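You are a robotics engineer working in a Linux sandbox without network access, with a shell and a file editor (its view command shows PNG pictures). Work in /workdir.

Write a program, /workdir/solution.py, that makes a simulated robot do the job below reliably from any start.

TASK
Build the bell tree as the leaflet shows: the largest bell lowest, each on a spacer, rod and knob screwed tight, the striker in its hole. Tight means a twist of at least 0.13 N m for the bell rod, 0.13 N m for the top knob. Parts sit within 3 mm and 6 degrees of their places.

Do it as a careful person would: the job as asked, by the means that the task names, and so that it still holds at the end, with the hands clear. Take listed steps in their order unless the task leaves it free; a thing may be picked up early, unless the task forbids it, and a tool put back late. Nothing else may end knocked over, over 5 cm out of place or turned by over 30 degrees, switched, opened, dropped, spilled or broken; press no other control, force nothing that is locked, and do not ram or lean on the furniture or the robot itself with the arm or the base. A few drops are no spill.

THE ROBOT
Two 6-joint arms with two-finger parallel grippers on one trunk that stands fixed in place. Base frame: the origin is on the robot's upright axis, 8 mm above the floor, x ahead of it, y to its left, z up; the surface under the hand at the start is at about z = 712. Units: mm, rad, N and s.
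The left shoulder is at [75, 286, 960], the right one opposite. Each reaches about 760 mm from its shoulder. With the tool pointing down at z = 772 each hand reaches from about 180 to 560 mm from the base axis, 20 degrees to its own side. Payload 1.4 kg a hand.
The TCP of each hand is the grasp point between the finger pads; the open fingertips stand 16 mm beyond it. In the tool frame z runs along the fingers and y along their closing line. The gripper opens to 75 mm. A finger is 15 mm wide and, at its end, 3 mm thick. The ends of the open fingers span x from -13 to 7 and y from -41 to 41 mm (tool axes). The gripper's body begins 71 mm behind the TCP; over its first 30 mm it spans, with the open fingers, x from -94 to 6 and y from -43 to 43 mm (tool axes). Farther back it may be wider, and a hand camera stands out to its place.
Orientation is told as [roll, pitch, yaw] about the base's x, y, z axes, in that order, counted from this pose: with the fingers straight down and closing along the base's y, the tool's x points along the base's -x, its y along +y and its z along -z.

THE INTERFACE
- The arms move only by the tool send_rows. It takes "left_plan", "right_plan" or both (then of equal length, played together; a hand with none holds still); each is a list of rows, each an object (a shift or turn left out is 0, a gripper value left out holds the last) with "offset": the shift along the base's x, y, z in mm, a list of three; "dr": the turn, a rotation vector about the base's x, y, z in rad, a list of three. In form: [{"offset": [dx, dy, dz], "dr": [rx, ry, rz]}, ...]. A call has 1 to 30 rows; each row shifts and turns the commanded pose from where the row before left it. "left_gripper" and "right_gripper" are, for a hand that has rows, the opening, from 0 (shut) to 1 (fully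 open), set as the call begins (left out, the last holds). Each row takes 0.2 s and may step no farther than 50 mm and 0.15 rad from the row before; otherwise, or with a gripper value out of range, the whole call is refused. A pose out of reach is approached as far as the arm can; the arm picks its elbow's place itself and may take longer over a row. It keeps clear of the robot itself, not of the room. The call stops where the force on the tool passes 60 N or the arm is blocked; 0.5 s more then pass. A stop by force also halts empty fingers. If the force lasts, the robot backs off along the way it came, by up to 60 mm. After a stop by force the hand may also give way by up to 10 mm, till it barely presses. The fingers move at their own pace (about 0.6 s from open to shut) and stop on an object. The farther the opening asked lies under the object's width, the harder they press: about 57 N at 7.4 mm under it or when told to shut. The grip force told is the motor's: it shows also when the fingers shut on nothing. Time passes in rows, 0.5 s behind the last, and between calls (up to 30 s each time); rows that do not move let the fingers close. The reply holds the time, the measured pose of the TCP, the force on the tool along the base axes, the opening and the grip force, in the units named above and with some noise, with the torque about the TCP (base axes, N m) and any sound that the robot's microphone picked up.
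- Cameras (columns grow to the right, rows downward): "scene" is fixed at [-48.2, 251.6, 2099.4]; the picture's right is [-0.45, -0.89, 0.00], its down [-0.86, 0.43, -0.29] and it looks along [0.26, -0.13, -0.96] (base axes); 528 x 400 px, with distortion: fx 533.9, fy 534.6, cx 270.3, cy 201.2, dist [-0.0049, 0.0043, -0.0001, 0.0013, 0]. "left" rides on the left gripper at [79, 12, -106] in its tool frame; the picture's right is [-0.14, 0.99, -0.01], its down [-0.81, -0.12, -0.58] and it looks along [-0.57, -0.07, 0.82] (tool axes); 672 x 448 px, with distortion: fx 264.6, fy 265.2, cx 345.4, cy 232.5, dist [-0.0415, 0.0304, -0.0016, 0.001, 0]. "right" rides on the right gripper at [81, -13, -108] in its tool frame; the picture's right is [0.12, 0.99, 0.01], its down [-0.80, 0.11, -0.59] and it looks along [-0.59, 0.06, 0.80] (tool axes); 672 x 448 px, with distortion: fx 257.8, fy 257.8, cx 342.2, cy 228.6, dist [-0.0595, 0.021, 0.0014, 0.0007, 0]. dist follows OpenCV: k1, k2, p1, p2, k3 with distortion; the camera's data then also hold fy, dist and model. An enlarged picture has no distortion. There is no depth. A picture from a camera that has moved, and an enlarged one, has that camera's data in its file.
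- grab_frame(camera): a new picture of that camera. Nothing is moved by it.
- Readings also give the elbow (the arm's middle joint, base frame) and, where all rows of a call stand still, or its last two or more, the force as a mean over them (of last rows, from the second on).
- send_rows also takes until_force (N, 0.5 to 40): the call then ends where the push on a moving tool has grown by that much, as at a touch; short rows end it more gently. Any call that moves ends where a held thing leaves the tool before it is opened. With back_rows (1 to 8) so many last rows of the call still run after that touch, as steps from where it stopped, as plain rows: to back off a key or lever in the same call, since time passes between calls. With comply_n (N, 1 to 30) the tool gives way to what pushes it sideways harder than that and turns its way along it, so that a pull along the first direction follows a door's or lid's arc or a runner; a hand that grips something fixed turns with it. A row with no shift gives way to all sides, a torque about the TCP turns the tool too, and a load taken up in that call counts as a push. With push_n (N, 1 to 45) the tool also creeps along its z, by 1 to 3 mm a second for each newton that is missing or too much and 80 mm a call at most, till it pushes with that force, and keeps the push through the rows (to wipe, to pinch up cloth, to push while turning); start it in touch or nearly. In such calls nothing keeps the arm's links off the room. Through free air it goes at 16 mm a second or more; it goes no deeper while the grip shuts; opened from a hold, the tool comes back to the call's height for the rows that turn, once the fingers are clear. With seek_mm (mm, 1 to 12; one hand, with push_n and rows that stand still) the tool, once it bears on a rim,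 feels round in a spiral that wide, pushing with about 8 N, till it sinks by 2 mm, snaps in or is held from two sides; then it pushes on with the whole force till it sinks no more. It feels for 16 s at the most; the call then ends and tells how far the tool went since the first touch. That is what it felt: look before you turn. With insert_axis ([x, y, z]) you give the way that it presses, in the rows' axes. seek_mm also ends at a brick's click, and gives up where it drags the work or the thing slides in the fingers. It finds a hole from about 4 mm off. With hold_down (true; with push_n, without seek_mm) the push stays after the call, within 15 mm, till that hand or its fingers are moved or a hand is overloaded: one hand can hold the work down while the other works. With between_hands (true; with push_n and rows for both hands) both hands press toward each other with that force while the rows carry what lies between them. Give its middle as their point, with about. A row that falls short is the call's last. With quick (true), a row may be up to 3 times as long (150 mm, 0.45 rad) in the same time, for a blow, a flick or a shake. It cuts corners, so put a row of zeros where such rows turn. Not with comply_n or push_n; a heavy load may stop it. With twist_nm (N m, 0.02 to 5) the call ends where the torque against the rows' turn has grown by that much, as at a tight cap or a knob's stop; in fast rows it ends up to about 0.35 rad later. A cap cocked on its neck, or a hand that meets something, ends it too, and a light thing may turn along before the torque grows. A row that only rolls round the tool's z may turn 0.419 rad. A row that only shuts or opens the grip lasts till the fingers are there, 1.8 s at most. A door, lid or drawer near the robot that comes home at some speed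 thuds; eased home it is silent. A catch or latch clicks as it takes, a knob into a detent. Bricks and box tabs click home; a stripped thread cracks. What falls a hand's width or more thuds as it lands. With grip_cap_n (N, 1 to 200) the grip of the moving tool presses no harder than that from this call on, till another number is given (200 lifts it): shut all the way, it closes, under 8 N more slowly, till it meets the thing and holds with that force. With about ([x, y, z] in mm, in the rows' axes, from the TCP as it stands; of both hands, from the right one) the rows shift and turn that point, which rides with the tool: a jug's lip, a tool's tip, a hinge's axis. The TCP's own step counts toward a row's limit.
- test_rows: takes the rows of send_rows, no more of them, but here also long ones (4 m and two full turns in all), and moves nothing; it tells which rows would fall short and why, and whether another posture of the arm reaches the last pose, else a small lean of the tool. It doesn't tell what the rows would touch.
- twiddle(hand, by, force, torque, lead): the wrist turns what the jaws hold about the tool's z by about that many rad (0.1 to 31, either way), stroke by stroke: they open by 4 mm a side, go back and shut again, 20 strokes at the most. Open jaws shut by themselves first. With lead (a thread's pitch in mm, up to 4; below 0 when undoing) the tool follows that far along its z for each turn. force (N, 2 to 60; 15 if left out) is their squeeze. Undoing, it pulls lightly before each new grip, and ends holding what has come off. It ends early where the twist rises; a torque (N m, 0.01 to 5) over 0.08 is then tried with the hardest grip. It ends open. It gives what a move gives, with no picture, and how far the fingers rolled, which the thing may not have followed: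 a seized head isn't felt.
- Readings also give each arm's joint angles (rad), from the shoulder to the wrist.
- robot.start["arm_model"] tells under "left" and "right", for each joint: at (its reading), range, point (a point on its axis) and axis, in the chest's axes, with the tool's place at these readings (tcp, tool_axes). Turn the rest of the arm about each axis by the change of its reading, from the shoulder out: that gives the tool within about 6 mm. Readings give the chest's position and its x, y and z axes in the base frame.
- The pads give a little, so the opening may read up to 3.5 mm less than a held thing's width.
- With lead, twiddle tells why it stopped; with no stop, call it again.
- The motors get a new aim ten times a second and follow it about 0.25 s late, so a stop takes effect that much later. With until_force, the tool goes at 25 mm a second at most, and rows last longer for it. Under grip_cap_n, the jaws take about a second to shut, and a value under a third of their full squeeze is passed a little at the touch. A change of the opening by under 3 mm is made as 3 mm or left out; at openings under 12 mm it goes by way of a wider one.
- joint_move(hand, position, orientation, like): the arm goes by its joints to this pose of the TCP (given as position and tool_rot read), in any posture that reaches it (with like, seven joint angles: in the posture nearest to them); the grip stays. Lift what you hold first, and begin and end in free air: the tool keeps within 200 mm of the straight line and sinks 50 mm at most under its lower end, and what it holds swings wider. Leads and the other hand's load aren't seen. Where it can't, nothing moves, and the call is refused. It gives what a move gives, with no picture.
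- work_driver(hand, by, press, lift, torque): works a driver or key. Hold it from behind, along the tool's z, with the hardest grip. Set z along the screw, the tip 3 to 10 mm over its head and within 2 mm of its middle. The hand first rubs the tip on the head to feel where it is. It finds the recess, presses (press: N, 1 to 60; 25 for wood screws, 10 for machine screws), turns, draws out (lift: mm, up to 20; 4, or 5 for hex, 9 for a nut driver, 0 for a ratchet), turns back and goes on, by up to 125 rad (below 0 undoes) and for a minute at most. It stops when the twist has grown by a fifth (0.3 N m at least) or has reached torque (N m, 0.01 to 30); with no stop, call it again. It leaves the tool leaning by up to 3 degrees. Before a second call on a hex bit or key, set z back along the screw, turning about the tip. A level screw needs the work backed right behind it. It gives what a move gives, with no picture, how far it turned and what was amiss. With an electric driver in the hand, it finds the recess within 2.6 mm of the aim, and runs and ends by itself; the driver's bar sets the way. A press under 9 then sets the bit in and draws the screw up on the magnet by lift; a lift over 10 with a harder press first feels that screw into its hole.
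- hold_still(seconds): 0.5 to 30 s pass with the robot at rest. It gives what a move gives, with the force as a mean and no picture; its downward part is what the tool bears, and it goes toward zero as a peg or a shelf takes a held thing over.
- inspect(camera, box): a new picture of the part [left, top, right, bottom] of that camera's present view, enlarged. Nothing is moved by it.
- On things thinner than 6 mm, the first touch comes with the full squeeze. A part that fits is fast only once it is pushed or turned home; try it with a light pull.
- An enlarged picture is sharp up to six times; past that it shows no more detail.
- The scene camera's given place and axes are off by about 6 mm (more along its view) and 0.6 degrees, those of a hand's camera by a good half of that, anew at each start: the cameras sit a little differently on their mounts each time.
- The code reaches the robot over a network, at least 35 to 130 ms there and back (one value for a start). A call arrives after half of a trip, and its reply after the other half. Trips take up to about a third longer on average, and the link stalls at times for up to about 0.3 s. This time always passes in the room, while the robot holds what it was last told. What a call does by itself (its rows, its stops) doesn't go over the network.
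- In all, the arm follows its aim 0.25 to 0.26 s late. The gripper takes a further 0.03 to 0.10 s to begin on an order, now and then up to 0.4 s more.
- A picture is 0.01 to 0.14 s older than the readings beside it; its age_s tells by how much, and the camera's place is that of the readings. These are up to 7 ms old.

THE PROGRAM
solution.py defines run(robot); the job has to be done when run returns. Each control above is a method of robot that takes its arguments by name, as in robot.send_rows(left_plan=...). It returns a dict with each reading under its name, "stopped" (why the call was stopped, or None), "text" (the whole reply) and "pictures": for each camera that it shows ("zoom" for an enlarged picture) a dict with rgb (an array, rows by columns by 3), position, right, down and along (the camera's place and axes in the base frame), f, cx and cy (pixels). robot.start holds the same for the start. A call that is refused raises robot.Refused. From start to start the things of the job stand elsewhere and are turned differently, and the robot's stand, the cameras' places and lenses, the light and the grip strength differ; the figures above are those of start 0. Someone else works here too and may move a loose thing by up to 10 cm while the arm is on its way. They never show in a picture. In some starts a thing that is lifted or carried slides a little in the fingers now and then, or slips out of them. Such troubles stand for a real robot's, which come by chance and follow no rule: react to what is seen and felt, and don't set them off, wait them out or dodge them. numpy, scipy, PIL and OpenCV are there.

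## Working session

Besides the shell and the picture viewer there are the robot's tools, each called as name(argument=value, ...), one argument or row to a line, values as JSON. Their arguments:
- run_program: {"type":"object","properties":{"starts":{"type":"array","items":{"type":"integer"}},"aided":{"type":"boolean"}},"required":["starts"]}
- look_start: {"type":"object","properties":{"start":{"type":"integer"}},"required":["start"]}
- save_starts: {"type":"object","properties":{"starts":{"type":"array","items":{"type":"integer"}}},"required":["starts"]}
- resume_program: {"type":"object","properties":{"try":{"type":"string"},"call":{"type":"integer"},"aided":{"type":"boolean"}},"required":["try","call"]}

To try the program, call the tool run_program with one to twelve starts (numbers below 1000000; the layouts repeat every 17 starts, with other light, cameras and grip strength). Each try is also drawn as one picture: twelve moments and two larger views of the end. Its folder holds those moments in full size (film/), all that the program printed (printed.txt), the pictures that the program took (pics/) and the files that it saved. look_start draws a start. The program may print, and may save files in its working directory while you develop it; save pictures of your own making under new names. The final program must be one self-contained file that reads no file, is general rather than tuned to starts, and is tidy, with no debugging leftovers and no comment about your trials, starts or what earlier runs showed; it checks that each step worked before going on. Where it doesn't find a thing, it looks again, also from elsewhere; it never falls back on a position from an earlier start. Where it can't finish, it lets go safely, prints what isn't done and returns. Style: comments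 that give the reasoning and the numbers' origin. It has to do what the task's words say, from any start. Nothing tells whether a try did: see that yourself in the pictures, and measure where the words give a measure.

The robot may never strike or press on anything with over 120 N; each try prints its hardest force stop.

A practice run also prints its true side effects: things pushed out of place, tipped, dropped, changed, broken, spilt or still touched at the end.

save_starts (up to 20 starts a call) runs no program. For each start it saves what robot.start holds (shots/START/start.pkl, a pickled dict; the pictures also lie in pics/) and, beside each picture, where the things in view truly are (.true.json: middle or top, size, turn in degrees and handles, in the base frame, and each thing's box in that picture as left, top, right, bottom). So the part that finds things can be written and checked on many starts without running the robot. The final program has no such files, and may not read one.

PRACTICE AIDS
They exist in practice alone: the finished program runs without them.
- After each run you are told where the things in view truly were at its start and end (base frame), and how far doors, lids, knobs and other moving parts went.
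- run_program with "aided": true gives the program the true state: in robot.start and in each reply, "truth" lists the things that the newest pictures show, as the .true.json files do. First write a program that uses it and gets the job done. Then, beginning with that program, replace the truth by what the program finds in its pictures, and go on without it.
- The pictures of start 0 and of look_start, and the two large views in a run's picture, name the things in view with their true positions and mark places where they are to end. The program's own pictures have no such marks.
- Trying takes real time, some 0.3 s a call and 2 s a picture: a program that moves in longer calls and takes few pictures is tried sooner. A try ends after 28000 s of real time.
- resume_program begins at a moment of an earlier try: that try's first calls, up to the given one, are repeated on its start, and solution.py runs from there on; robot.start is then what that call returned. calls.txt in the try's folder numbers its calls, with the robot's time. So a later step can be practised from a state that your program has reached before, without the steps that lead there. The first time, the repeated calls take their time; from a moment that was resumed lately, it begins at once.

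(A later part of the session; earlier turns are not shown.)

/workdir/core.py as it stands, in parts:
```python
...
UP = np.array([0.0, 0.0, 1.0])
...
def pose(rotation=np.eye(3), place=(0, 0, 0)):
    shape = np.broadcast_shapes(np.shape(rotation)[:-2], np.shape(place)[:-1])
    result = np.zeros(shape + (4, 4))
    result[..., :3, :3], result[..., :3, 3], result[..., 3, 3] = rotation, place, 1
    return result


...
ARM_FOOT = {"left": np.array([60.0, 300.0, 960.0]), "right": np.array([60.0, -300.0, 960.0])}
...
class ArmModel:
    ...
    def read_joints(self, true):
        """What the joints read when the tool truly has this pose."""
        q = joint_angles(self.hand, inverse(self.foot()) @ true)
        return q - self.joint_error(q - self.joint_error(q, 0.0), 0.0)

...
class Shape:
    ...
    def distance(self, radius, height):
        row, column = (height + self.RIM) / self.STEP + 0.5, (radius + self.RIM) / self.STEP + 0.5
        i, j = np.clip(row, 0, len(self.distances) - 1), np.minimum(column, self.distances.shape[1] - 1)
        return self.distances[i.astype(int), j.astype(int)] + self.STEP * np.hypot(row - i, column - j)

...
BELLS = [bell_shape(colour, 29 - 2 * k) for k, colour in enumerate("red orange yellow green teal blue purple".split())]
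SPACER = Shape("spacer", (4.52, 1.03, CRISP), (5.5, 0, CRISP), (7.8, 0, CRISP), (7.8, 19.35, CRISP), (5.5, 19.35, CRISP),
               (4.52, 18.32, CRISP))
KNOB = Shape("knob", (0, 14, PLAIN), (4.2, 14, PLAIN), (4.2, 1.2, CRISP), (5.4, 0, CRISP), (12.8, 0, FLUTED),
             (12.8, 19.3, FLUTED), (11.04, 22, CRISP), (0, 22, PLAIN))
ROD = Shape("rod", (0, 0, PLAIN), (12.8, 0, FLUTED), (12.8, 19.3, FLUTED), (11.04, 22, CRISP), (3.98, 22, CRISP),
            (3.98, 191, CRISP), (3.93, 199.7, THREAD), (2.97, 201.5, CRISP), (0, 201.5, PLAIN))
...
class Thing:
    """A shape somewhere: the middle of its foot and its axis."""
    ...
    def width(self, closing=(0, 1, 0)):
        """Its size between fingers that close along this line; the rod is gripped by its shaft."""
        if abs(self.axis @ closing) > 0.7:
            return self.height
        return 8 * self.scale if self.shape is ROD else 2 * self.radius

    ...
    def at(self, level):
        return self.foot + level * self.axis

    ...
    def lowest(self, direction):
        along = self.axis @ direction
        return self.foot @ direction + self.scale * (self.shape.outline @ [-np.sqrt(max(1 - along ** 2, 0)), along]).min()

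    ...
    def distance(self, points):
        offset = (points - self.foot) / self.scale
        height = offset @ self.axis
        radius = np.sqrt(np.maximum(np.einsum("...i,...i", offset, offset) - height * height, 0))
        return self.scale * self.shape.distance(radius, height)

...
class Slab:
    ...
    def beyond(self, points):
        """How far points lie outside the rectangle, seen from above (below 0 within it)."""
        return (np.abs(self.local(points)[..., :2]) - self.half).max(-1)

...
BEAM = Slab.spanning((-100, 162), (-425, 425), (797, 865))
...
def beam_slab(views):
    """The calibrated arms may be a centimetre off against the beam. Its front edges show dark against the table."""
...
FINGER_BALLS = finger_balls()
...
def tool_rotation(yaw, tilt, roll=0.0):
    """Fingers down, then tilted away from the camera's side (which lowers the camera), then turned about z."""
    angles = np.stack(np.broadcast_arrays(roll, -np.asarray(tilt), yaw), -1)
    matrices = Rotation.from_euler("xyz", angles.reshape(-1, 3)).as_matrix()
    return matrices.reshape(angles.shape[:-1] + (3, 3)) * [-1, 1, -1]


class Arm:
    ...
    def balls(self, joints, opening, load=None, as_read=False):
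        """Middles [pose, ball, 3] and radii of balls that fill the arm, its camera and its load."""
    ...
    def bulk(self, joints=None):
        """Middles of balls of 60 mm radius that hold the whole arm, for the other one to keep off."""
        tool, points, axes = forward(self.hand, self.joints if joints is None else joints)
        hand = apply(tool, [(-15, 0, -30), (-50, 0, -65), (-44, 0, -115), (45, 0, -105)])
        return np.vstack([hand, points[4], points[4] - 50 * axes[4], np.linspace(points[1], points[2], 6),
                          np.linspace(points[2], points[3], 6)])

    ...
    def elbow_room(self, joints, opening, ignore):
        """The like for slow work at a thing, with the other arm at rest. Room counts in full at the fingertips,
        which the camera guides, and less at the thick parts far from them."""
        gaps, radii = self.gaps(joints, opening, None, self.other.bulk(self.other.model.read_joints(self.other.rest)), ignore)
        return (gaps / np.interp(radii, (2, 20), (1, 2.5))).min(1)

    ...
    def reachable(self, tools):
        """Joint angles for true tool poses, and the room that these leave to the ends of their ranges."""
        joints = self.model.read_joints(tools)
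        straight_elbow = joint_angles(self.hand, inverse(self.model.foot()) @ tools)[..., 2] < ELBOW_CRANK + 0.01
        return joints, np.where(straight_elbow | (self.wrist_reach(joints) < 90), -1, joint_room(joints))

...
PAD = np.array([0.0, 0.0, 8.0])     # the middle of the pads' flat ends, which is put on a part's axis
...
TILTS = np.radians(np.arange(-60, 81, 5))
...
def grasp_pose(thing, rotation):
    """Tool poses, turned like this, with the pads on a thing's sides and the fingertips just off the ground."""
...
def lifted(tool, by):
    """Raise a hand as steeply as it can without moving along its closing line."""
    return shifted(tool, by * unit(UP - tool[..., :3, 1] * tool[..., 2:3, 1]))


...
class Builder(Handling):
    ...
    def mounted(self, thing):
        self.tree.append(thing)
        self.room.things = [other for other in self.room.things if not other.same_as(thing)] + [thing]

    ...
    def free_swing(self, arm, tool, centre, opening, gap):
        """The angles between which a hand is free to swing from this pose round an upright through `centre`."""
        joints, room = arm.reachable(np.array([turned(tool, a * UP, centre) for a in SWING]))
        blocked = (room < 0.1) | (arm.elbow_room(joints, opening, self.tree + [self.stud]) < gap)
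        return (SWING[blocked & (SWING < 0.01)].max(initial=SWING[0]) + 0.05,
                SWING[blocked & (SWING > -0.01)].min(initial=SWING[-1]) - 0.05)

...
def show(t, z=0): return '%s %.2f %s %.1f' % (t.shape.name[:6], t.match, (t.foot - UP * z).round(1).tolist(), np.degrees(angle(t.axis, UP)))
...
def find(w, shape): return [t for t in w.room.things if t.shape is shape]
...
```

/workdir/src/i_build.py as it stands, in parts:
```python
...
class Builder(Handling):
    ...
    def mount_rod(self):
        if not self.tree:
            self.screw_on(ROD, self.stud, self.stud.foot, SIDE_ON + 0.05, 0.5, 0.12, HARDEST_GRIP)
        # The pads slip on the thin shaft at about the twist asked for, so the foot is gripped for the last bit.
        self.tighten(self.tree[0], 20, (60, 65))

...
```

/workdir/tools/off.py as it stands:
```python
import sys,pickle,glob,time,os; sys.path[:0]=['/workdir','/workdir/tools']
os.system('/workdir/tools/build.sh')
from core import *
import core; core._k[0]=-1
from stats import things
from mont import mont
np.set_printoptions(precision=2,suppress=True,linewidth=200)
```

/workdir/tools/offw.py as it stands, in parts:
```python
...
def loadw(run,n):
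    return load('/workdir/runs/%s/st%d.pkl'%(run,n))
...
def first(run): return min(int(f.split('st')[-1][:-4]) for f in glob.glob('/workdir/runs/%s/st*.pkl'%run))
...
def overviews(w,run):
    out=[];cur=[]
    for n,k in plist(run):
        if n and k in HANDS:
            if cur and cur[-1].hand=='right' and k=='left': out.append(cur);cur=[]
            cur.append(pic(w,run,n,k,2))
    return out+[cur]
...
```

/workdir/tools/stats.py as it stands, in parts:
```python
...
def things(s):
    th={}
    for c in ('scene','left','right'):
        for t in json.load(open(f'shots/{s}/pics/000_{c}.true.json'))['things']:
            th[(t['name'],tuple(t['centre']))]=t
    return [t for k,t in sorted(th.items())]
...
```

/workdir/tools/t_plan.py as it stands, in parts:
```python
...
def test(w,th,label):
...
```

```bash
cd /workdir && cat tools/t_plan.py; cat dev/common.py dev/full.py dev/e8.py; cat tools/build.sh; cat tools/offw.py
```

```text
from offw import *
def goals_for(w,shape):
    rod=w.tree[0]; return [Thing(shape,f,UP,w.scale) for f in (rod.top+40*UP,rod.top-(96 if shape is not KNOB else 5)*UP)]
def test(w,th,label):
    t0=time.time(); goals=goals_for(w,th.shape); g=w.plan_grasp(th,goals,.7); out='direct'
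    if not g:
        g=w.plan_grasp(th,(),.2); out='reloc' if g else 'NONE'
        if g:
            arm=g.arm; tool=grasp_pose(g.way,g.rotation); arm.load=g.way.carried(inverse(tool)); s0=slant_of(arm.load)
            gaps,r=arm.gaps(arm.model.read_joints(tool),g.opening,None,arm.other.bulk(),[th]); out+=' cam %.1f rest %.1f'%(gaps[0,:16].min(),gaps[0,16:].min())
            w.room.things.remove(th)
            try: p,R=w.better_place(arm,goals,.7); g2=w.plan_grasp(p,goals,.7); out+=' slant %.0f>%.0f then %s'%(np.degrees(s0),np.degrees(slant_of(arm.load)),g2 and round(g2.merit,1))
            except Trouble as e: out+=str(e)
            arm.load=None; w.room.things.append(th)
    print(' ',label,out,g and '%s m%.1f yaw %.0f tilt %.0f'%(g.arm.hand,g.merit,np.degrees(np.arctan2(-g.rotation[0,1],g.rotation[1,1])),np.degrees(np.arctan2(-g.rotation[2,0],-g.rotation[2,2]))),'%.0fs'%(time.time()-t0),flush=True)
if __name__=='__main__':
  for run in ('035_start85','035_start86','035_start87','035_start90'):
    w=loadw(run,first(run)); vs=overviews(w,run)[0]; T=inverse(to_truth(w,int(run[-2:]))); w.room.beam=beam_slab(vs); M=w.room.beam.frame@inverse(BEAM.frame)
    print(run,'beam',M[0,3],np.degrees(turn_vector(M[:3,:3])[2]),'truth',T[0,3],np.degrees(turn_vector(T[:3,:3])[2]))
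    w.room.things.remove(find(w,ROD)[0]); w.mounted(Thing(ROD,w.stud.foot,UP,w.scale)); w.room.unknown=[]
    for th in list(w.loose_things()):
        if th.foot[0]<245 and th.shape is not HOLDER: test(w,th,show(th))
    if run[-2:] in ('86','90'):
      for y in (330,420,480):
        mat=w.room.mat; p=apply(mat.frame,[-mat.half[0]-7,y-mat.frame[1,3]+20,-4]); th=Thing(BELLS[3],p,mat.frame[:3,:3]@[-.44,0,.9],w.scale); w.room.things.append(th)
        test(w,th,'synthetic true x %.0f y %.0f'%tuple(apply(inverse(T),th.middle)[:2])); w.room.things.remove(th)


import pickle, time, copy
np.set_printoptions(precision=2, suppress=True, linewidth=200)
def _getstate(self): return {k: v for k, v in self.__dict__.items() if k not in ('tones', 'robot', 'reply')}
View.__getstate__ = Arm.__getstate__ = _getstate
_CL = [View, Arm, ArmModel, Slab, Room, Thing, Workshop] + ([globals()[n] for n in ('Handling','Builder') if n in globals()])
def _shapes(): return {v.name: v for v in list(globals().values()) + BELLS if isinstance(v, Shape)}
class _P(pickle.Pickler):
    def persistent_id(self, o):
        if isinstance(o, Shape): return 's' + o.name
        if isinstance(o, type) and o in _CL: return 'c' + o.__name__
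class _U(pickle.Unpickler):
    def persistent_load(self, i): return _shapes()[i[1:]] if i[0] == 's' else globals()[i[1:]]
def dump(o, name):
    with open(name, 'wb') as f: _P(f).dump(o)
def load(name): return _U(open(name, 'rb')).load()
class Counting:
    """counts calls so that a state dump can be matched with a resume point"""
    def __init__(s, robot, n=0): s.r, s.n, s.start, s.Refused, s.t0 = robot, n, robot.start, robot.Refused, time.time()
    def __getattr__(s, name):
        def f(**k):
            s.n += 1; r = getattr(s.r, name)(**k)
            x = [l for l in r['text'].split('\n') if not l.startswith(('left_', 'right_', 'chest', 'time_s', 'truth', 'hardest', 'stops so', 'right joints', 'left joints', 'head pan'))]
            if x and name not in ('inspect', 'grab_frame'): print('   #%d' % s.n, ' | '.join(x)[:260])
            if 'truth' in r: s.truth = r['truth']
            return r
        return f
def keep(w):
    n = w.arms[0].robot.n; dump(w, 'st%d.pkl' % n); print('== state', n, 't %.0f' % (time.time() - w.arms[0].robot.t0))
def restore(robot, run, n):
    w = load('/workdir/runs/%s/st%d.pkl' % (run, n)); robot = Counting(robot, n)
    for a in w.arms: a.robot = robot
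    return w, robot
def show(t, z=0): return '%s %.2f %s %.1f' % (t.shape.name[:6], t.match, (t.foot - UP * z).round(1).tolist(), np.degrees(angle(t.axis, UP)))
def upgrade(w):
    w.__class__ = globals().get('Builder', Handling)
    w.ready = True; w.overviews = getattr(w, 'overviews', 1)
    for a in w.arms:
        if not hasattr(a, 'trim'): a.trim = np.zeros(6)
        if not hasattr(a, 'rest'): a.rest = pose(tool_rotation(0.6 * a.side, 0.4), (300, 370 * a.side, 1040))
    return w
def find(w, shape): return [t for t in w.room.things if t.shape is shape]
def draw(v,*ths,others=(),gamma=.7):
    im=np.ascontiguousarray((255*(v.rgb/255.)**gamma).astype('u1')[...,::-1])
    for t in ths:
        for u in v.project(t.edges(v,[o for o in others if o is not t])[0]): cv2.circle(im,tuple(np.int32(np.round(u*8))),8,(255,0,255),-1,cv2.LINE_AA,3)
    return im
_k=[0]
_bf=best_fit
def best_fit(thing, views, reach, lean, pivot, others=()):
    f=_bf(thing, views, reach, lean, pivot, others)
    if _k[0] >= 0:
        _k[0]+=1; im=draw(views[0],f,others=others); cv2.putText(im,'%s %.2f'%(f.shape.name,f.match),(5,40),0,.7,(0,255,255),2); cv2.imwrite('fit%03d.jpg'%_k[0],im)
    return f
def _wrap(cls, name, after):
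    f = getattr(cls, name)
    def g(self, *a, **k):
        r = f(self, *a, **k); after(r, self, *a, **k); return r
    g.__name__ = name; setattr(cls, name, g)
def _n(w): return '#%d' % w.arms[0].robot.n if hasattr(w.arms[0], 'robot') else ''
_grip=Handling.grip
def _g(w, thing, r, *a):
    print(_n(w), 'grip', show(thing), r.arm.hand, 'merit %.1f tilt %.0f' % (r.merit, np.degrees(angle(r.rotation[:, 2], -r.way.axis))), 'open %.0f' % r.opening); return _grip(w, thing, r, *a)
Handling.grip=_g
_wrap(Handling, 'put_down', lambda r, w, arm, place, *a: print(_n(w), 'put', show(place)))
_wrap(Workshop, 'find_slender', lambda r, w, t: print(_n(w), 'striker', r, show(t), 'f%d' % _k[0]))
_wrap(Builder, 'run_down', lambda r, w, *a: print(' ->', r))
_wrap(Handling, 'look_at', lambda r, w, arm, thing: (not r or thing.match < .7) and print('  look', r, show(thing), 'f%d' % _k[0]))
_wrap(Handling, 'pick', lambda arm, *a: print('  held %.1f' % (arm.opening - arm.load.width()), arm.load.foot))
def _fit(r, w, thing, views, *a, **k): w._last = getattr(w, '_last', [])[-3:] + [(r, thing)]
_wrap(Workshop, 'fit', _fit)
_wrap(Handling, 'sight_gap', lambda r, w, arm, cam, *a: print('   ', cam.hand[0], ' '.join('%.2f' % t.match for t, _ in w._last[-2:]), r and r[0].round(1), '%.1f' % np.degrees(angle(w._last[-2][0].axis, UP)), end='' if cam is not arm else ' f%d\n' % _k[0]))
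_wrap(Handling, 'align', lambda r, w, arm, target, mouth, *a: print('   aligned', apply(arm.tool, arm.load.at(mouth)) - r, 'top', r - target.top))
_wrap(Handling, 'wiggle', lambda r, w, arm, tool, point, sway: print('   wiggle', sway, apply(arm.tool, point) - apply(tool, point)))
_wrap(Handling, 'insert', lambda r, w, arm, target, mouth, *a: print('   in', apply(arm.tool, arm.load.at(mouth)) - r))
_wrap(Builder, 'stroke', lambda r, w, arm, tool, c, a, b, o, **k: a > b and print(' %.2f%s' % (r, '/%.1f' % (a - b) if a - b < 1.5 else ''), end=''))
_wrap(Builder, 'is_there', lambda r, w, thing, *a, **k: print('   seated', r, '%.2f' % w._last[-1][0].match, w._last[-1][0].foot - thing.foot, '%.1f' % np.degrees(angle(w._last[-1][0].axis, UP)), 'f%d' % _k[0]))
_run=run
_wrap(Builder,'attempt',lambda r,w,*a,**k: keep(w))
_wrap(Builder,'get_ready',lambda r,w: print('scale %.3f'%w.scale,[show(t) for t in w.room.things],len(w.room.unknown)))
def run(robot):
    try: _run(Counting(robot))
    except Exception:
        import traceback; print(traceback.format_exc())
    finally: print(' '*2500)
RUN,N='027_start71',588
def run(robot):
    w,robot=restore(robot,RUN,N); upgrade(w)
    for t in list(w.room.things):
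        if t.shape is KNOB and t.match<.7: w.room.things.remove(t); w.room.things+=[Thing(HOLDER,t.foot,UP,t.scale),Thing(STRIKER,[*t.foot[:2],w.room.mat.top],UP,t.scale)]
    try:
        for _,s in w.steps()[len(w.tree):]:
            w.attempt(s,2); keep(w)
        w.empty_hands()
    except Exception:
        import traceback; print(traceback.format_exc())
#!/bin/bash
cd /workdir; cat src/*.py dev/common.py > core.py
if [ "$1" = final ]; then cat src/*.py > solution.py; elif [ -n "$1" ]; then cat core.py "$@" > solution.py; fi; python3 -m py_compile solution.py core.py
from off import *
def loadw(run,n):
    return load('/workdir/runs/%s/st%d.pkl'%(run,n))
import json
def pic(w,run,n,hand,opening,play=0):
    f=glob.glob('/workdir/runs/%s/pics/%03d_*.json'%(run,n))[0]; d=json.load(open(f)); d['rgb']=cv2.imread(f[:-4]+'png')[...,::-1]
    v=View(d); w.models[hand].register(v,play); v.opening=opening; return v
def first(run): return min(int(f.split('st')[-1][:-4]) for f in glob.glob('/workdir/runs/%s/st*.pkl'%run))
def closeups(w,run,p,rng=slice(8,60)):
    vs=[]
    for f in sorted(glob.glob('/workdir/runs/%s/pics/*_zoom.json'%run),key=lambda f:int(f.split('/')[-1].split('_')[0]))[rng]:
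        d=json.load(open(f)); d['rgb']=np.zeros((448,672,3),'u1'); v=View(d); v.opening=2
        w.models[w.arms_by_nearness(p)[0].hand].register(v,0)
        if norm(v.project(p)-v.size/2)<90: v.rgb=cv2.imread(f[:-4]+'png')[...,::-1]; vs.append(v)
    return vs
def grid(ims,cols,wd,out='/workdir/my/a.png'):
    ims=[cv2.resize(i,(wd,wd*2//3),interpolation=cv2.INTER_AREA) for i in ims]; ims+=[0*ims[0]]*(-len(ims)%cols)
    cv2.imwrite(out,np.vstack([np.hstack(ims[k:k+cols]) for k in range(0,len(ims),cols)]))
def plist(run): return sorted((int(f.split('/')[-1].split('_')[0]),f.split('_')[-1][:-5]) for f in glob.glob('/workdir/runs/%s/pics/*.json'%run))
def overviews(w,run):
    out=[];cur=[]
    for n,k in plist(run):
        if n and k in HANDS:
            if cur and cur[-1].hand=='right' and k=='left': out.append(cur);cur=[]
            cur.append(pic(w,run,n,k,2))
    return out+[cur]
def masks_of(vs): return tuple(zip(*sum([colour_masks([v for v in vs if v.hand==h]) for h in HANDS],[])))
def to_truth(w,start):
    A,B=[],[]
    for t in things(start%17):
        for th in w.room.things:
            if th.shape.name.split()[0] in t['name'] and th.shape in (SPACER,*BELLS) and norm((th.middle-t['centre'])[:2])<30: A.append(th.middle);B.append(t['centre'])
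    A,B=np.array(A),np.array(B); a,b=A[:,0]+1j*A[:,1],B[:,0]+1j*B[:,1]; yaw=np.angle(np.sum((b-b.mean())*np.conj(a-a.mean())))
    R=turn(UP*yaw); return pose(R,(B.mean(0)-R@A.mean(0))*[1,1,0])
```

```bash
cd /workdir && tools/build.sh dev/full.py && cat > tools/t1.py <<'E'
from offw import *
run='035_start85'
w=loadw(run,first(run)); vs=overviews(w,run)[0]; w.room.beam=beam_slab(vs)
w.room.things.remove(find(w,ROD)[0]); w.mounted(Thing(ROD,w.stud.foot,UP,w.scale)); w.room.unknown=[]
th=find(w,KNOB)[0]; print(show(th),th.axis,'table',w.room.table.top,'mat',w.room.mat.top,'low',th.lowest(UP),w.room.mat.beyond(th.middle), 'beam',w.room.beam.frame[:3,3])
print([ (t['name'],t['centre']) for t in things(0) if t['centre'][0]<260 and abs(t['centre'][1])<150])
sides = np.arctan2(*th.axis[1::-1]) + np.pi / 2 * np.arange(4)
for arm in w.arms:
  for yaw0 in sides:
   for dy in (0,):
    yaw=yaw0+dy
    for tilt in TILTS[::2]:
        tool=grasp_pose(th,tool_rotation(yaw,tilt))
        j,room=arm.reachable(np.array([lifted(tool,u) for u in (4,25,50)]))
        if room.min()<0.03: continue
        op=th.width(tool[:3,1])+7
        gaps,r=arm.gaps(j,op,None,arm.other.bulk(arm.other.model.read_joints(arm.other.rest)),[th])
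        g=(gaps/np.interp(r,(2,20),(1,2.5))); k=g.min(0).argmin()
        print(arm.hand,'yaw %.0f tilt %.0f room %.2f'%(np.degrees(yaw),np.degrees(tilt),room.min()),g.min(1).round(1),'ball',k,r[k].round(1),arm.balls(j,op)[0][g.min(1).argmin(),k].round(0))
E
python3 tools/t1.py
```

```text
knob 0.68 [190.7, 40.0, 728.7] 89.1 [-0.99  0.13  0.02] table 716.7806588761628 mat 730.7806588761628 low 716.4851589186064 24.408356540284274 beam [ 26.99   0.77 865.  ]
[('green banded bell', [240.0, 70.0, 735.0])]
left yaw 172 tilt -60 room 0.30 [-29.6 -33.2 -33.3] ball 152 45.0 [ -4.   5. 821.]
left yaw 172 tilt -50 room 0.47 [-30.9 -33.4 -31.4] ball 152 45.0 [ 10.   2. 832.]
left yaw 172 tilt -40 room 0.42 [-29.  -30.4 -32.3] ball 106 10.0 [131.  22. 833.]
left yaw 172 tilt -30 room 0.33 [-30.  -30.6 -32. ] ball 107 10.0 [126.  23. 832.]
left yaw 172 tilt -20 room 0.23 [-28.4 -27.3 -31.8] ball 109 10.0 [105.  26. 829.]
left yaw 172 tilt -10 room 0.13 [-30.7 -28.2 -32.6] ball 103 9.7 [120.  24. 829.]
left yaw 172 tilt 0 room 0.03 [-27.3 -30.1 -32.5] ball 99 8.5 [123.  25. 827.]
left yaw 262 tilt -40 room 0.18 [-22.  -20.8 -27.4] ball 132 14.0 [138.  -8. 838.]
left yaw 262 tilt -30 room 0.39 [-19.7 -21.9 -27.8] ball 127 14.0 [137. -14. 837.]
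left yaw 262 tilt -20 room 0.59 [-18.4 -25.4 -28. ] ball 117 14.0 [134. -39. 834.]
left yaw 262 tilt -10 room 0.79 [-17.6 -26.  -27.8] ball 63 10.0 [144. -51. 835.]
left yaw 262 tilt 0 room 0.92 [-21.5 -26.8 -26.1] ball 63 10.0 [146. -41. 825.]
left yaw 262 tilt 10 room 0.75 [-28.6 -25.  -22.5] ball 112 14.0 [136. -20. 827.]
left yaw 262 tilt 20 room 0.59 [-25.6 -23.7 -21.3] ball 117 14.0 [141.  14. 832.]
left yaw 262 tilt 30 room 0.44 [-24.  -21.1 -19. ] ball 117 14.0 [143.  31. 837.]
left yaw 262 tilt 40 room 0.31 [-23.  -20.  -18.4] ball 117 14.0 [145.  48. 838.]
left yaw 262 tilt 50 room 0.20 [-22.  -20.5 -17.7] ball 117 14.0 [148.  65. 836.]
left yaw 262 tilt 60 room 0.12 [-21.1 -19.8 -18.5] ball 117 14.0 [150.  82. 831.]
left yaw 352 tilt -50 room 0.20 [-17.8  -6.3  -6.3] ball 57 9.7 [271.   3. 711.]
left yaw 352 tilt -40 room 0.39 [-7.3 -2.  -2. ] ball 57 9.7 [274.   3. 729.]
left yaw 352 tilt -30 room 0.56 [-4.3  4.5  2. ] ball 94 6.5 [239.  56. 744.]
left yaw 352 tilt -20 room 0.72 [ 0.3  5.2 -0.2] ball 27 2.6 [177.  23. 792.]
left yaw 352 tilt -10 room 0.87 [-3.5  0.4 -2.7] ball 11 9.0 [156.  46. 868.]
left yaw 352 tilt 0 room 0.87 [-12.3  -4.9  -5.6] ball 5 9.0 [ 89.  60. 854.]
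left yaw 352 tilt 10 room 0.75 [-23.2 -11.9 -11.7] ball 1 9.0 [ 67.  54. 837.]
left yaw 352 tilt 20 room 0.65 [-25.6 -22.9 -18.8] ball 6 9.0 [ 52.  65. 828.]
left yaw 352 tilt 30 room 0.57 [-27.1 -26.2 -23.2] ball 12 9.0 [ 90.  54. 831.]
left yaw 352 tilt 40 room 0.52 [-25.1 -25.7 -28.5] ball 52 9.7 [143.  21. 829.]
left yaw 352 tilt 50 room 0.49 [-27.5 -28.  -32.4] ball 58 10.0 [127.  23. 830.]
left yaw 352 tilt 60 room 0.30 [-31.9 -27.9 -31.6] ball 137 36.0 [111.  51. 831.]
left yaw 352 tilt 70 room 0.12 [-31.5 -31.1 -32.6] ball 54 9.7 [136.  22. 833.]
right yaw 172 tilt -60 room 0.32 [-34.8 -29.8 -31.4] ball 150 45.0 [ -5. 151. 825.]
right yaw 172 tilt -50 room 0.47 [-33.7 -31.7 -31. ] ball 151 45.0 [ 12. 132. 832.]
right yaw 172 tilt -40 room 0.63 [-34.5 -31.7 -29.2] ball 152 45.0 [ 32. 122. 831.]
right yaw 172 tilt -30 room 0.66 [-30.9 -31.6 -30. ] ball 137 36.0 [ 88.  54. 828.]
right yaw 172 tilt -20 room 0.58 [-29.  -26.6 -32.1] ball 109 10.0 [105.  26. 829.]
right yaw 172 tilt -10 room 0.50 [-30.3 -27.1 -32.4] ball 103 9.7 [120.  24. 829.]
right yaw 172 tilt 0 room 0.41 [-26.9 -29.6 -32. ] ball 99 8.5 [123.  25. 827.]
right yaw 172 tilt 10 room 0.33 [-27.7 -31.  -29. ] ball 105 9.7 [110.  25. 827.]
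right yaw 172 tilt 20 room 0.23 [-31.6 -28.1 -22.7] ball 111 10.0 [121.  23. 831.]
right yaw 172 tilt 30 room 0.11 [-25.  -22.  -15.5] ball 105 9.7 [137.  21. 827.]
right yaw 352 tilt -50 room 0.22 [-17.8  -5.    2.8] ball 57 9.7 [271.   3. 711.]
right yaw 352 tilt -40 room 0.39 [-7.3  2.8  6.1] ball 57 9.7 [274.   3. 729.]
right yaw 352 tilt -30 room 0.54 [-4.3  9.6  6.1] ball 94 6.5 [239.  56. 744.]
right yaw 352 tilt -20 room 0.65 [-1.9  9.9  5.4] ball 5 9.0 [135.  40. 871.]
right yaw 352 tilt -10 room 0.75 [-8.4  4.9  4.4] ball 5 9.0 [112.  43. 861.]
right yaw 352 tilt 0 room 0.80 [-17.4  -4.1  -0.2] ball 5 9.0 [ 92.  46. 846.]
right yaw 352 tilt 10 room 0.72 [-27.  -14.3  -6.6] ball 1 9.0 [ 73.  40. 831.]
right yaw 352 tilt 20 room 0.64 [-26.5 -26.4 -12.9] ball 10 9.0 [ 84.  46. 830.]
right yaw 352 tilt 30 room 0.55 [-26.1 -25.7 -24.3] ball 12 9.0 [ 93.  48. 829.]
right yaw 352 tilt 40 room 0.46 [-25.4 -25.3 -25.1] ball 14 9.0 [ 99.  51. 834.]
right yaw 352 tilt 50 room 0.34 [-26.7 -24.6 -29.5] ball 58 10.0 [127.  23. 830.]
right yaw 352 tilt 60 room 0.18 [-30.9 -25.5 -28.8] ball 137 36.0 [111.  51. 831.]
right yaw 442 tilt -20 room 0.20 [-15.5 -15.3 -15. ] ball 136 14.0 [149.  78. 807.]
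right yaw 442 tilt -10 room 0.48 [-16.6 -16.4 -14.7] ball 136 14.0 [148.  65. 812.]
right yaw 442 tilt 0 room 0.74 [-17.8 -17.5 -14.4] ball 136 14.0 [146.  52. 813.]
right yaw 442 tilt 10 room 1.00 [-18.9 -18.6 -14.3] ball 136 14.0 [144.  39. 814.]
right yaw 442 tilt 20 room 0.90 [-19.6 -19.8 -15.5] ball 136 14.0 [142.  25. 834.]
right yaw 442 tilt 30 room 0.71 [-19.7 -20.9 -17.9] ball 136 14.0 [141.  13. 829.]
right yaw 442 tilt 40 room 0.53 [-19.7 -22.  -21.5] ball 136 14.0 [139.   1. 822.]
right yaw 442 tilt 50 room 0.39 [-20.8 -21.8 -22.7] ball 136 14.0 [138.  -9. 838.]
right yaw 442 tilt 60 room 0.17 [-21.  -22.3 -23.7] ball 136 14.0 [137. -18. 828.]
```

```bash
cd /workdir && cat > tools/t1.py <<'E'
from t_plan import *
run='035_start85'
w=loadw(run,first(run)); vs=overviews(w,run)[0]; w.room.beam=beam_slab(vs)
w.room.things.remove(find(w,ROD)[0]); w.mounted(Thing(ROD,w.stud.foot,UP,w.scale)); w.room.unknown=[]
w.room.things=[t for t in w.room.things if t.shape not in (SPACER,*BELLS)]
th=find(w,KNOB)[0]
test(w,th,'knob')
yaw0=np.arctan2(*th.axis[1::-1])+np.pi
for arm in w.arms:
   for dy in (-.25,0,.25):
    yaw=yaw0+dy
    for tilt in np.radians([-35,-30,-25,-20,-15]):
        tool=grasp_pose(th,tool_rotation(yaw,tilt))
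        j,room=arm.reachable(np.array([lifted(tool,u) for u in (4,25,50)]))
        op=th.width(tool[:3,1])+7
        gaps,r=arm.gaps(j,op,None,arm.other.bulk(arm.other.model.read_joints(arm.other.rest)),[th])
        g=(gaps/np.interp(r,(2,20),(1,2.5))); k=g.min(0).argmin()
        print(arm.hand,'yaw %.0f tilt %.0f room %.2f'%(np.degrees(yaw),np.degrees(tilt),room.min()),g.min(1).round(1),'ball',k,r[k].round(1),arm.balls(j,op)[0][g.min(1).argmin(),k].round(0))
for run in ('035_start85','035_start86','035_start87','035_start90'):
    w=loadw(run,first(run)); w.room.beam=BEAM; w.room.things.remove(find(w,ROD)[0]); nut=Thing(ROD,w.stud.foot,UP,w.scale); w.mounted(nut)
    opening=2*nut.radius+12
    for tilt in (55,58,60,65):
        ch=[]
        for arm, aside in itertools.product(w.arms, (0, -0.4, 0.4, -0.8, 0.8)):
            rotation = tool_rotation(np.arctan2(*(nut.foot - ARM_FOOT[arm.hand])[1::-1]) + aside, np.radians(tilt))
            tool = pose(rotation, nut.at(20) - rotation @ PAD)
            low, high = w.free_swing(arm, tool, nut.foot, opening, 4.5)
            mid,r=arm.balls(arm.model.read_joints(tool)[None],opening)
            ch.append((round(min(-low, 0.6) + min(high, 0.3) - 0.2 * abs(aside),2), arm.hand, aside,round(low,2),round(high,2),round((nut.distance(mid[0])-r)[16+2*len(FINGER_BALLS):].min(),1), arm.elbow_room(arm.model.read_joints(tool),opening,w.tree+[w.stud]).round(1)))
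        print(run,tilt,max(ch,key=lambda c:c[0]))
E
python3 tools/t1.py
```

```text
  knob reloc cam 8.6 rest -0.9 slant -119>-119 then 4.5 left m0.7 yaw -8 tilt -30 7s
left yaw 338 tilt -35 room 0.35 [-2.   8.1 -0.2] ball 57 9.7 [262. -19. 737.]
left yaw 338 tilt -30 room 0.45 [ 1.3  5.8 -1.5] ball 32 3.3 [178.  22. 798.]
left yaw 338 tilt -25 room 0.55 [ 3.   3.6 -2.8] ball 32 3.3 [177.  22. 798.]
left yaw 338 tilt -20 room 0.64 [ 2.9  1.3 -4.2] ball 32 3.3 [176.  23. 798.]
left yaw 338 tilt -15 room 0.73 [-0.2 -1.1 -5.5] ball 32 3.3 [174.  23. 798.]
left yaw 352 tilt -35 room 0.48 [-2.   0.9  0.9] ball 57 9.7 [274.   3. 737.]
left yaw 352 tilt -30 room 0.56 [1.7 4.5 2. ] ball 79 2.6 [204.  57. 735.]
left yaw 352 tilt -25 room 0.64 [3.3 7.7 0.9] ball 27 2.6 [178.  23. 792.]
left yaw 352 tilt -20 room 0.72 [ 2.9  5.2 -0.2] ball 27 2.6 [177.  23. 792.]
left yaw 352 tilt -15 room 0.80 [-0.2  2.8 -1.2] ball 27 2.6 [176.  23. 792.]
left yaw 367 tilt -35 room 0.63 [-9.2 -9.2 -9.2] ball 150 45.0 [378.  -3. 917.]
left yaw 367 tilt -30 room 0.70 [-3.4 -3.4 -2. ] ball 150 45.0 [364.  -4. 935.]
left yaw 367 tilt -25 room 0.77 [2.9 3.4 2.9] ball 150 45.0 [348.  -4. 930.]
left yaw 367 tilt -20 room 0.83 [2.7 7.2 1.9] ball 75 2.6 [178.  59. 792.]
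left yaw 367 tilt -15 room 0.88 [-0.2  4.8  0.5] ball 10 9.0 [153.  39. 874.]
right yaw 338 tilt -35 room 0.71 [-2.   6.9  3.1] ball 57 9.7 [262. -19. 737.]
right yaw 338 tilt -30 room 0.75 [1.3 9.4 2.6] ball 79 2.6 [207.  51. 735.]
right yaw 338 tilt -25 room 0.76 [0.4 7.5 2.1] ball 5 9.0 [147.  47. 875.]
right yaw 338 tilt -20 room 0.72 [-1.9  5.6  1.6] ball 5 9.0 [136.  52. 871.]
right yaw 338 tilt -15 room 0.68 [-4.8  3.7  1.2] ball 5 9.0 [125.  56. 866.]
right yaw 352 tilt -35 room 0.47 [-2.  10.   6.2] ball 57 9.7 [274.   3. 737.]
right yaw 352 tilt -30 room 0.54 [ 1.7 10.   6.1] ball 79 2.6 [204.  57. 735.]
right yaw 352 tilt -25 room 0.60 [ 0.4 10.   6. ] ball 5 9.0 [147.  39. 875.]
right yaw 352 tilt -20 room 0.65 [-1.9  9.9  5.4] ball 5 9.0 [135.  40. 871.]
right yaw 352 tilt -15 room 0.70 [-4.8  7.8  4.9] ball 5 9.0 [123.  42. 866.]
right yaw 367 tilt -35 room 0.25 [-2.  10.   7.5] ball 57 9.7 [281.  27. 737.]
right yaw 367 tilt -30 room 0.35 [ 1.4 10.   7.5] ball 31 2.6 [203.  25. 735.]
right yaw 367 tilt -25 room 0.43 [ 0.4 10.   7.4] ball 5 9.0 [148.  30. 875.]
right yaw 367 tilt -20 room 0.51 [-1.9 10.   7. ] ball 5 9.0 [136.  29. 871.]
right yaw 367 tilt -15 room 0.59 [-4.8  8.5  6.4] ball 5 9.0 [125.  28. 866.]
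035_start85 55 (0.9, 'left', 0, np.float64(-1.25), np.float64(1.25), np.float64(-1.0), array([10.]))
035_start85 58 (0.82, 'left', -0.4, np.float64(-1.05), np.float64(0.55), np.float64(4.9), array([10.]))
035_start85 60 (0.82, 'left', -0.4, np.float64(-1.05), np.float64(0.55), np.float64(8.8), array([6.7]))
035_start85 65 (np.float64(-0.1), 'left', 0, np.float64(0.05), np.float64(-0.05), np.float64(18.3), array([-1.9]))
035_start86 55 (0.9, 'left', 0, np.float64(-1.25), np.float64(0.3), np.float64(-0.9), array([10.]))
035_start86 58 (0.82, 'left', -0.4, np.float64(-1.05), np.float64(0.6), np.float64(4.9), array([10.]))
035_start86 60 (0.82, 'left', -0.4, np.float64(-1.05), np.float64(0.6), np.float64(8.8), array([7.1]))
035_start86 65 (np.float64(-0.1), 'left', 0, np.float64(0.05), np.float64(-0.05), np.float64(18.3), array([-1.5]))
035_start87 55 (0.9, 'left', 0, np.float64(-1.25), np.float64(1.25), np.float64(-0.9), array([10.]))
035_start87 58 (0.9, 'left', 0, np.float64(-1.25), np.float64(1.25), np.float64(4.9), array([9.3]))
035_start87 60 (0.9, 'left', 0, np.float64(-1.25), np.float64(1.25), np.float64(8.8), array([7.1]))
035_start87 65 (np.float64(-0.1), 'left', 0, np.float64(0.05), np.float64(-0.05), np.float64(18.3), array([0.2]))
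035_start90 55 (0.9, 'left', 0, np.float64(-1.25), np.float64(1.25), np.float64(-1.1), array([10.]))
035_start90 58 (np.float64(0.85), 'right', 0, np.float64(-0.55), np.float64(0.85), np.float64(4.8), array([10.]))
035_start90 60 (np.float64(0.82), 'right', 0.4, np.float64(-0.6), np.float64(0.45), np.float64(8.6), array([7.4]))
035_start90 65 (np.float64(-0.1), 'left', 0, np.float64(0.05), np.float64(-0.05), np.float64(18.1), array([-2.4]))
```

```bash
cd /workdir && sed -i 's/self.tighten(self.tree\[0\], 20, (60, 65))/self.tighten(self.tree[0], 20, (60, 58))/' src/i_build.py && tools/build.sh dev/full.py; nproc
```

```text
2
```

run_program(
  starts=[102,104],
)

```text
start 102: the program ran to its end; ended at 2397 s after 1190 calls; force stops 0; side effects: none; picture: runs/037_start102/film.png
truly, at the start (base frame, mm): wooden spacer middle [400.0, -337.0, 735.0], turned 26.0 degrees; red banded bell middle [398.0, 272.0, 735.0], turned -94.0 degrees; wooden spacer middle [464.0, -205.0, 735.0], turned 94.0 degrees; orange banded bell middle [227.0, 220.0, 735.0], turned 5.0 degrees; wooden spacer middle [271.0, -290.0, 735.0], turned 55.0 degrees; yellow banded bell middle [501.0, 424.0, 721.0], turned 139.0 degrees; wooden spacer middle [219.0, -346.0, 735.0], turned -160.0 degrees; green banded bell middle [240.0, 70.0, 735.0], turned 165.0 degrees; wooden spacer middle [490.0, -86.0, 735.0], turned 108.0 degrees; teal banded bell middle [560.0, 137.0, 721.0], turned -21.0 degrees; wooden spacer middle [302.0, -205.0, 735.0], turned -177.0 degrees; blue banded bell middle [385.0, 422.0, 728.0], turned -179.0 degrees; wooden spacer middle [294.0, -90.0, 735.0], turned -145.0 degrees; purple banded bell middle [571.0, 371.0, 721.0], turned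 101.0 degrees; bell striker middle [445.0, -297.0, 792.0], turned -94.0 degrees; bell rod middle [447.0, -147.0, 822.0], turned -145.0 degrees
truly, at the end (base frame, mm): red banded bell middle [406.0, -6.0, 783.0], turned -132.0 degrees; orange banded bell middle [406.0, -6.0, 806.0], turned -91.0 degrees; yellow banded bell middle [406.0, -7.0, 829.0], turned 35.0 degrees; wooden spacer middle [406.0, -6.0, 916.0], turned -84.0 degrees; green banded bell middle [406.0, -7.0, 852.0], turned -120.0 degrees; teal banded bell middle [406.0, -6.0, 875.0], turned -43.0 degrees; blue banded bell middle [407.0, -7.0, 897.0], turned 114.0 degrees; purple banded bell middle [406.0, -6.0, 920.0], turned 49.0 degrees; bell striker middle [446.0, -299.0, 792.0], turned -94.0 degrees; bell rod middle [406.0, -6.0, 845.0], turned -36.0 degrees; top knob middle [184.0, 38.0, 724.0], turned 81.0 degrees

start 104: the program ran to its end; ended at 1785 s after 891 calls; force stops 0; side effects: bell striker is still touched; picture: runs/037_start104/film.png
truly, at the start (base frame, mm): wooden spacer middle [411.0, -276.0, 745.0], turned -86.0 degrees; red banded bell middle [424.0, 285.0, 745.0], turned -95.0 degrees; wooden spacer middle [473.0, -310.0, 745.0], turned 131.0 degrees; orange banded bell middle [232.0, 127.0, 742.0], turned -162.0 degrees; wooden spacer middle [278.0, -343.0, 745.0], turned 32.0 degrees; yellow banded bell middle [605.0, 309.0, 732.0], turned 117.0 degrees; wooden spacer middle [307.0, -98.0, 745.0], turned 62.0 degrees; green banded bell middle [236.0, -15.0, 745.0], turned -65.0 degrees; wooden spacer middle [450.0, -384.0, 745.0], turned -140.0 degrees; teal banded bell middle [566.0, 98.0, 732.0], turned 49.0 degrees; wooden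 spacer middle [306.0, -245.0, 745.0], turned -68.0 degrees; blue banded bell middle [394.0, 373.0, 745.0], turned -95.0 degrees; wooden spacer middle [240.0, -188.0, 745.0], turned 41.0 degrees; purple banded bell middle [524.0, 39.0, 745.0], turned 72.0 degrees; bell striker middle [464.0, -274.0, 802.0], turned -95.0 degrees; bell rod middle [449.0, -152.0, 831.0], turned 16.0 degrees
truly, at the end (base frame, mm): wooden spacer middle [430.0, 11.0, 879.0], turned -49.0 degrees; red banded bell middle [430.0, 11.0, 793.0], turned -131.0 degrees; wooden spacer middle [429.0, 11.0, 923.0], turned 76.0 degrees; orange banded bell middle [429.0, 11.0, 815.0], turned 83.0 degrees; yellow banded bell middle [430.0, 11.0, 838.0], turned 80.0 degrees; green banded bell middle [429.0, 10.0, 860.0], turned -84.0 degrees; wooden spacer middle [430.0, 11.0, 901.0], turned -87.0 degrees; teal banded bell middle [430.0, 11.0, 883.0], turned 34.0 degrees; wooden spacer middle [429.0, 12.0, 856.0], turned -71.0 degrees; blue banded bell middle [430.0, 10.0, 905.0], turned -147.0 degrees; purple banded bell middle [429.0, 10.0, 928.0], turned 58.0 degrees; bell striker middle [423.0, -59.0, 836.0], turned -100.0 degrees; bell rod middle [429.0, 11.0, 853.0], turned -61.0 degrees; top knob middle [429.0, 11.0, 949.0], turned -2.0 degrees; bell tree base middle [428.0, 2.0, 752.0], turned -95.0 degrees; bell tree work board middle [382.0, 15.0, 740.0], turned -95.0 degrees
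```

```bash
cd /workdir; for s in 102 104; do echo == $s; grep -n "Trying\|Giving\|built\|cleared\|== state" runs/037_start$s/printed.txt | cut -c1-200 | tr '\n' ';'; echo; done; awk '/== state 7[0-9][0-9]/{c++} c>=2' runs/037_start102/printed.txt | cut -c1-220 | tail -50; echo; tail -22 runs/037_start104/printed.txt | cut -c1-250
```

```text
== 102
2:== state 167 t 317;11:== state 246 t 619;19:== state 270 t 664;26:== state 297 t 707;35:== state 326 t 748;44:== state 355 t 794;53:== state 383 t 841;61:== state 407 t 875;70:== state 435 t 936;77:== state 459 t 978;85:== state 490 t 1029;92:== state 521 t 1124;100:== state 551 t 1182;107:== state 584 t 1230;110:Trying again: the spacer is no longer where it was.;114:Trying again: the spacer is no longer where it was.;124:== state 796 t 1607;131:== state 822 t 1650;135:Trying again: the knob is no longer where it was.;137:Trying again: no knob has been found.;139:Trying again: no knob has been found.;141:Trying again: no knob has been found.;143:Trying again: no knob has been found.;145:Giving up: no knob has been found. Not done: the knob, the striker.;
== 104
2:== state 162 t 284;11:== state 230 t 581;19:== state 254 t 624;32:== state 295 t 708;40:== state 325 t 759;49:== state 355 t 805;57:== state 383 t 848;65:== state 404 t 883;73:== state 434 t 930;76:Trying again: the green bell is no longer where it was.;85:== state 538 t 1148;93:== state 566 t 1208;101:== state 599 t 1269;110:== state 635 t 1340;118:== state 660 t 1395;127:== state 694 t 1502;134:== state 716 t 1565;143:== state 770 t 2248;169:Trying again: the striker does not go onto the striker's hole.;170:Trying again: there is no free place for the striker.;171:Trying again: there is no free place for the striker.;172:Trying again: there is no free place for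 the striker.;173:Trying again: there is no free place for the striker.;174:Giving up: there is no free place for the striker. Not done: the striker.;175:The hands could not be cleared: there is no free place for the striker.;

    l 0.78 0.42 None 1.2    r 0.86 0.73 [-1.  -0.2 14.1] 0.4 f201
   aligned [-0.18 -0.06 13.16] top [ 1.25 -0.86 -3.64]
   wiggle 0.35 [7.23 3.7  5.18]
   wiggle 0.6 [7.55 3.03 5.24]
    l 0.80 0.43 None 3.4    r 0.87 0.74 [-7.5 -0.2 17.4] 3.3 f205
    l 0.79 0.46 None 1.0    r 0.86 0.73 [-0.8 -0.6 16. ] 0.2 f209
   aligned [ 0.13 -0.41 14.94] top [ 1.14 -1.04 -3.81]
   wiggle 0.35 [7.06 2.42 5.3 ]
   wiggle 0.6 [6.74 2.49 5.34]
    l 0.82 0.44 None 3.2    r 0.87 0.74 [-8.   1.7 17.6] 3.1 f213
    l 0.79 0.43 None 1.1    r 0.85 0.74 [-1.5 -0.1 14.9] 0.0 f217
   aligned [-0.54  0.05 13.99] top [ 1.48 -0.74 -3.61]
   wiggle 0.35 [8.56 6.18 5.02]
   wiggle 0.6 [7.46 5.46 5.25]
Trying again: the striker does not go onto the striker's hole.
Trying again: there is no free place for the striker.
Trying again: there is no free place for the striker.
Trying again: there is no free place for the striker.
Trying again: there is no free place for the striker.
Giving up: there is no free place for the striker. Not done: the striker.
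The hands could not be cleared: there is no free place for the striker.
                                                                                                                                                                                                                                                          
```

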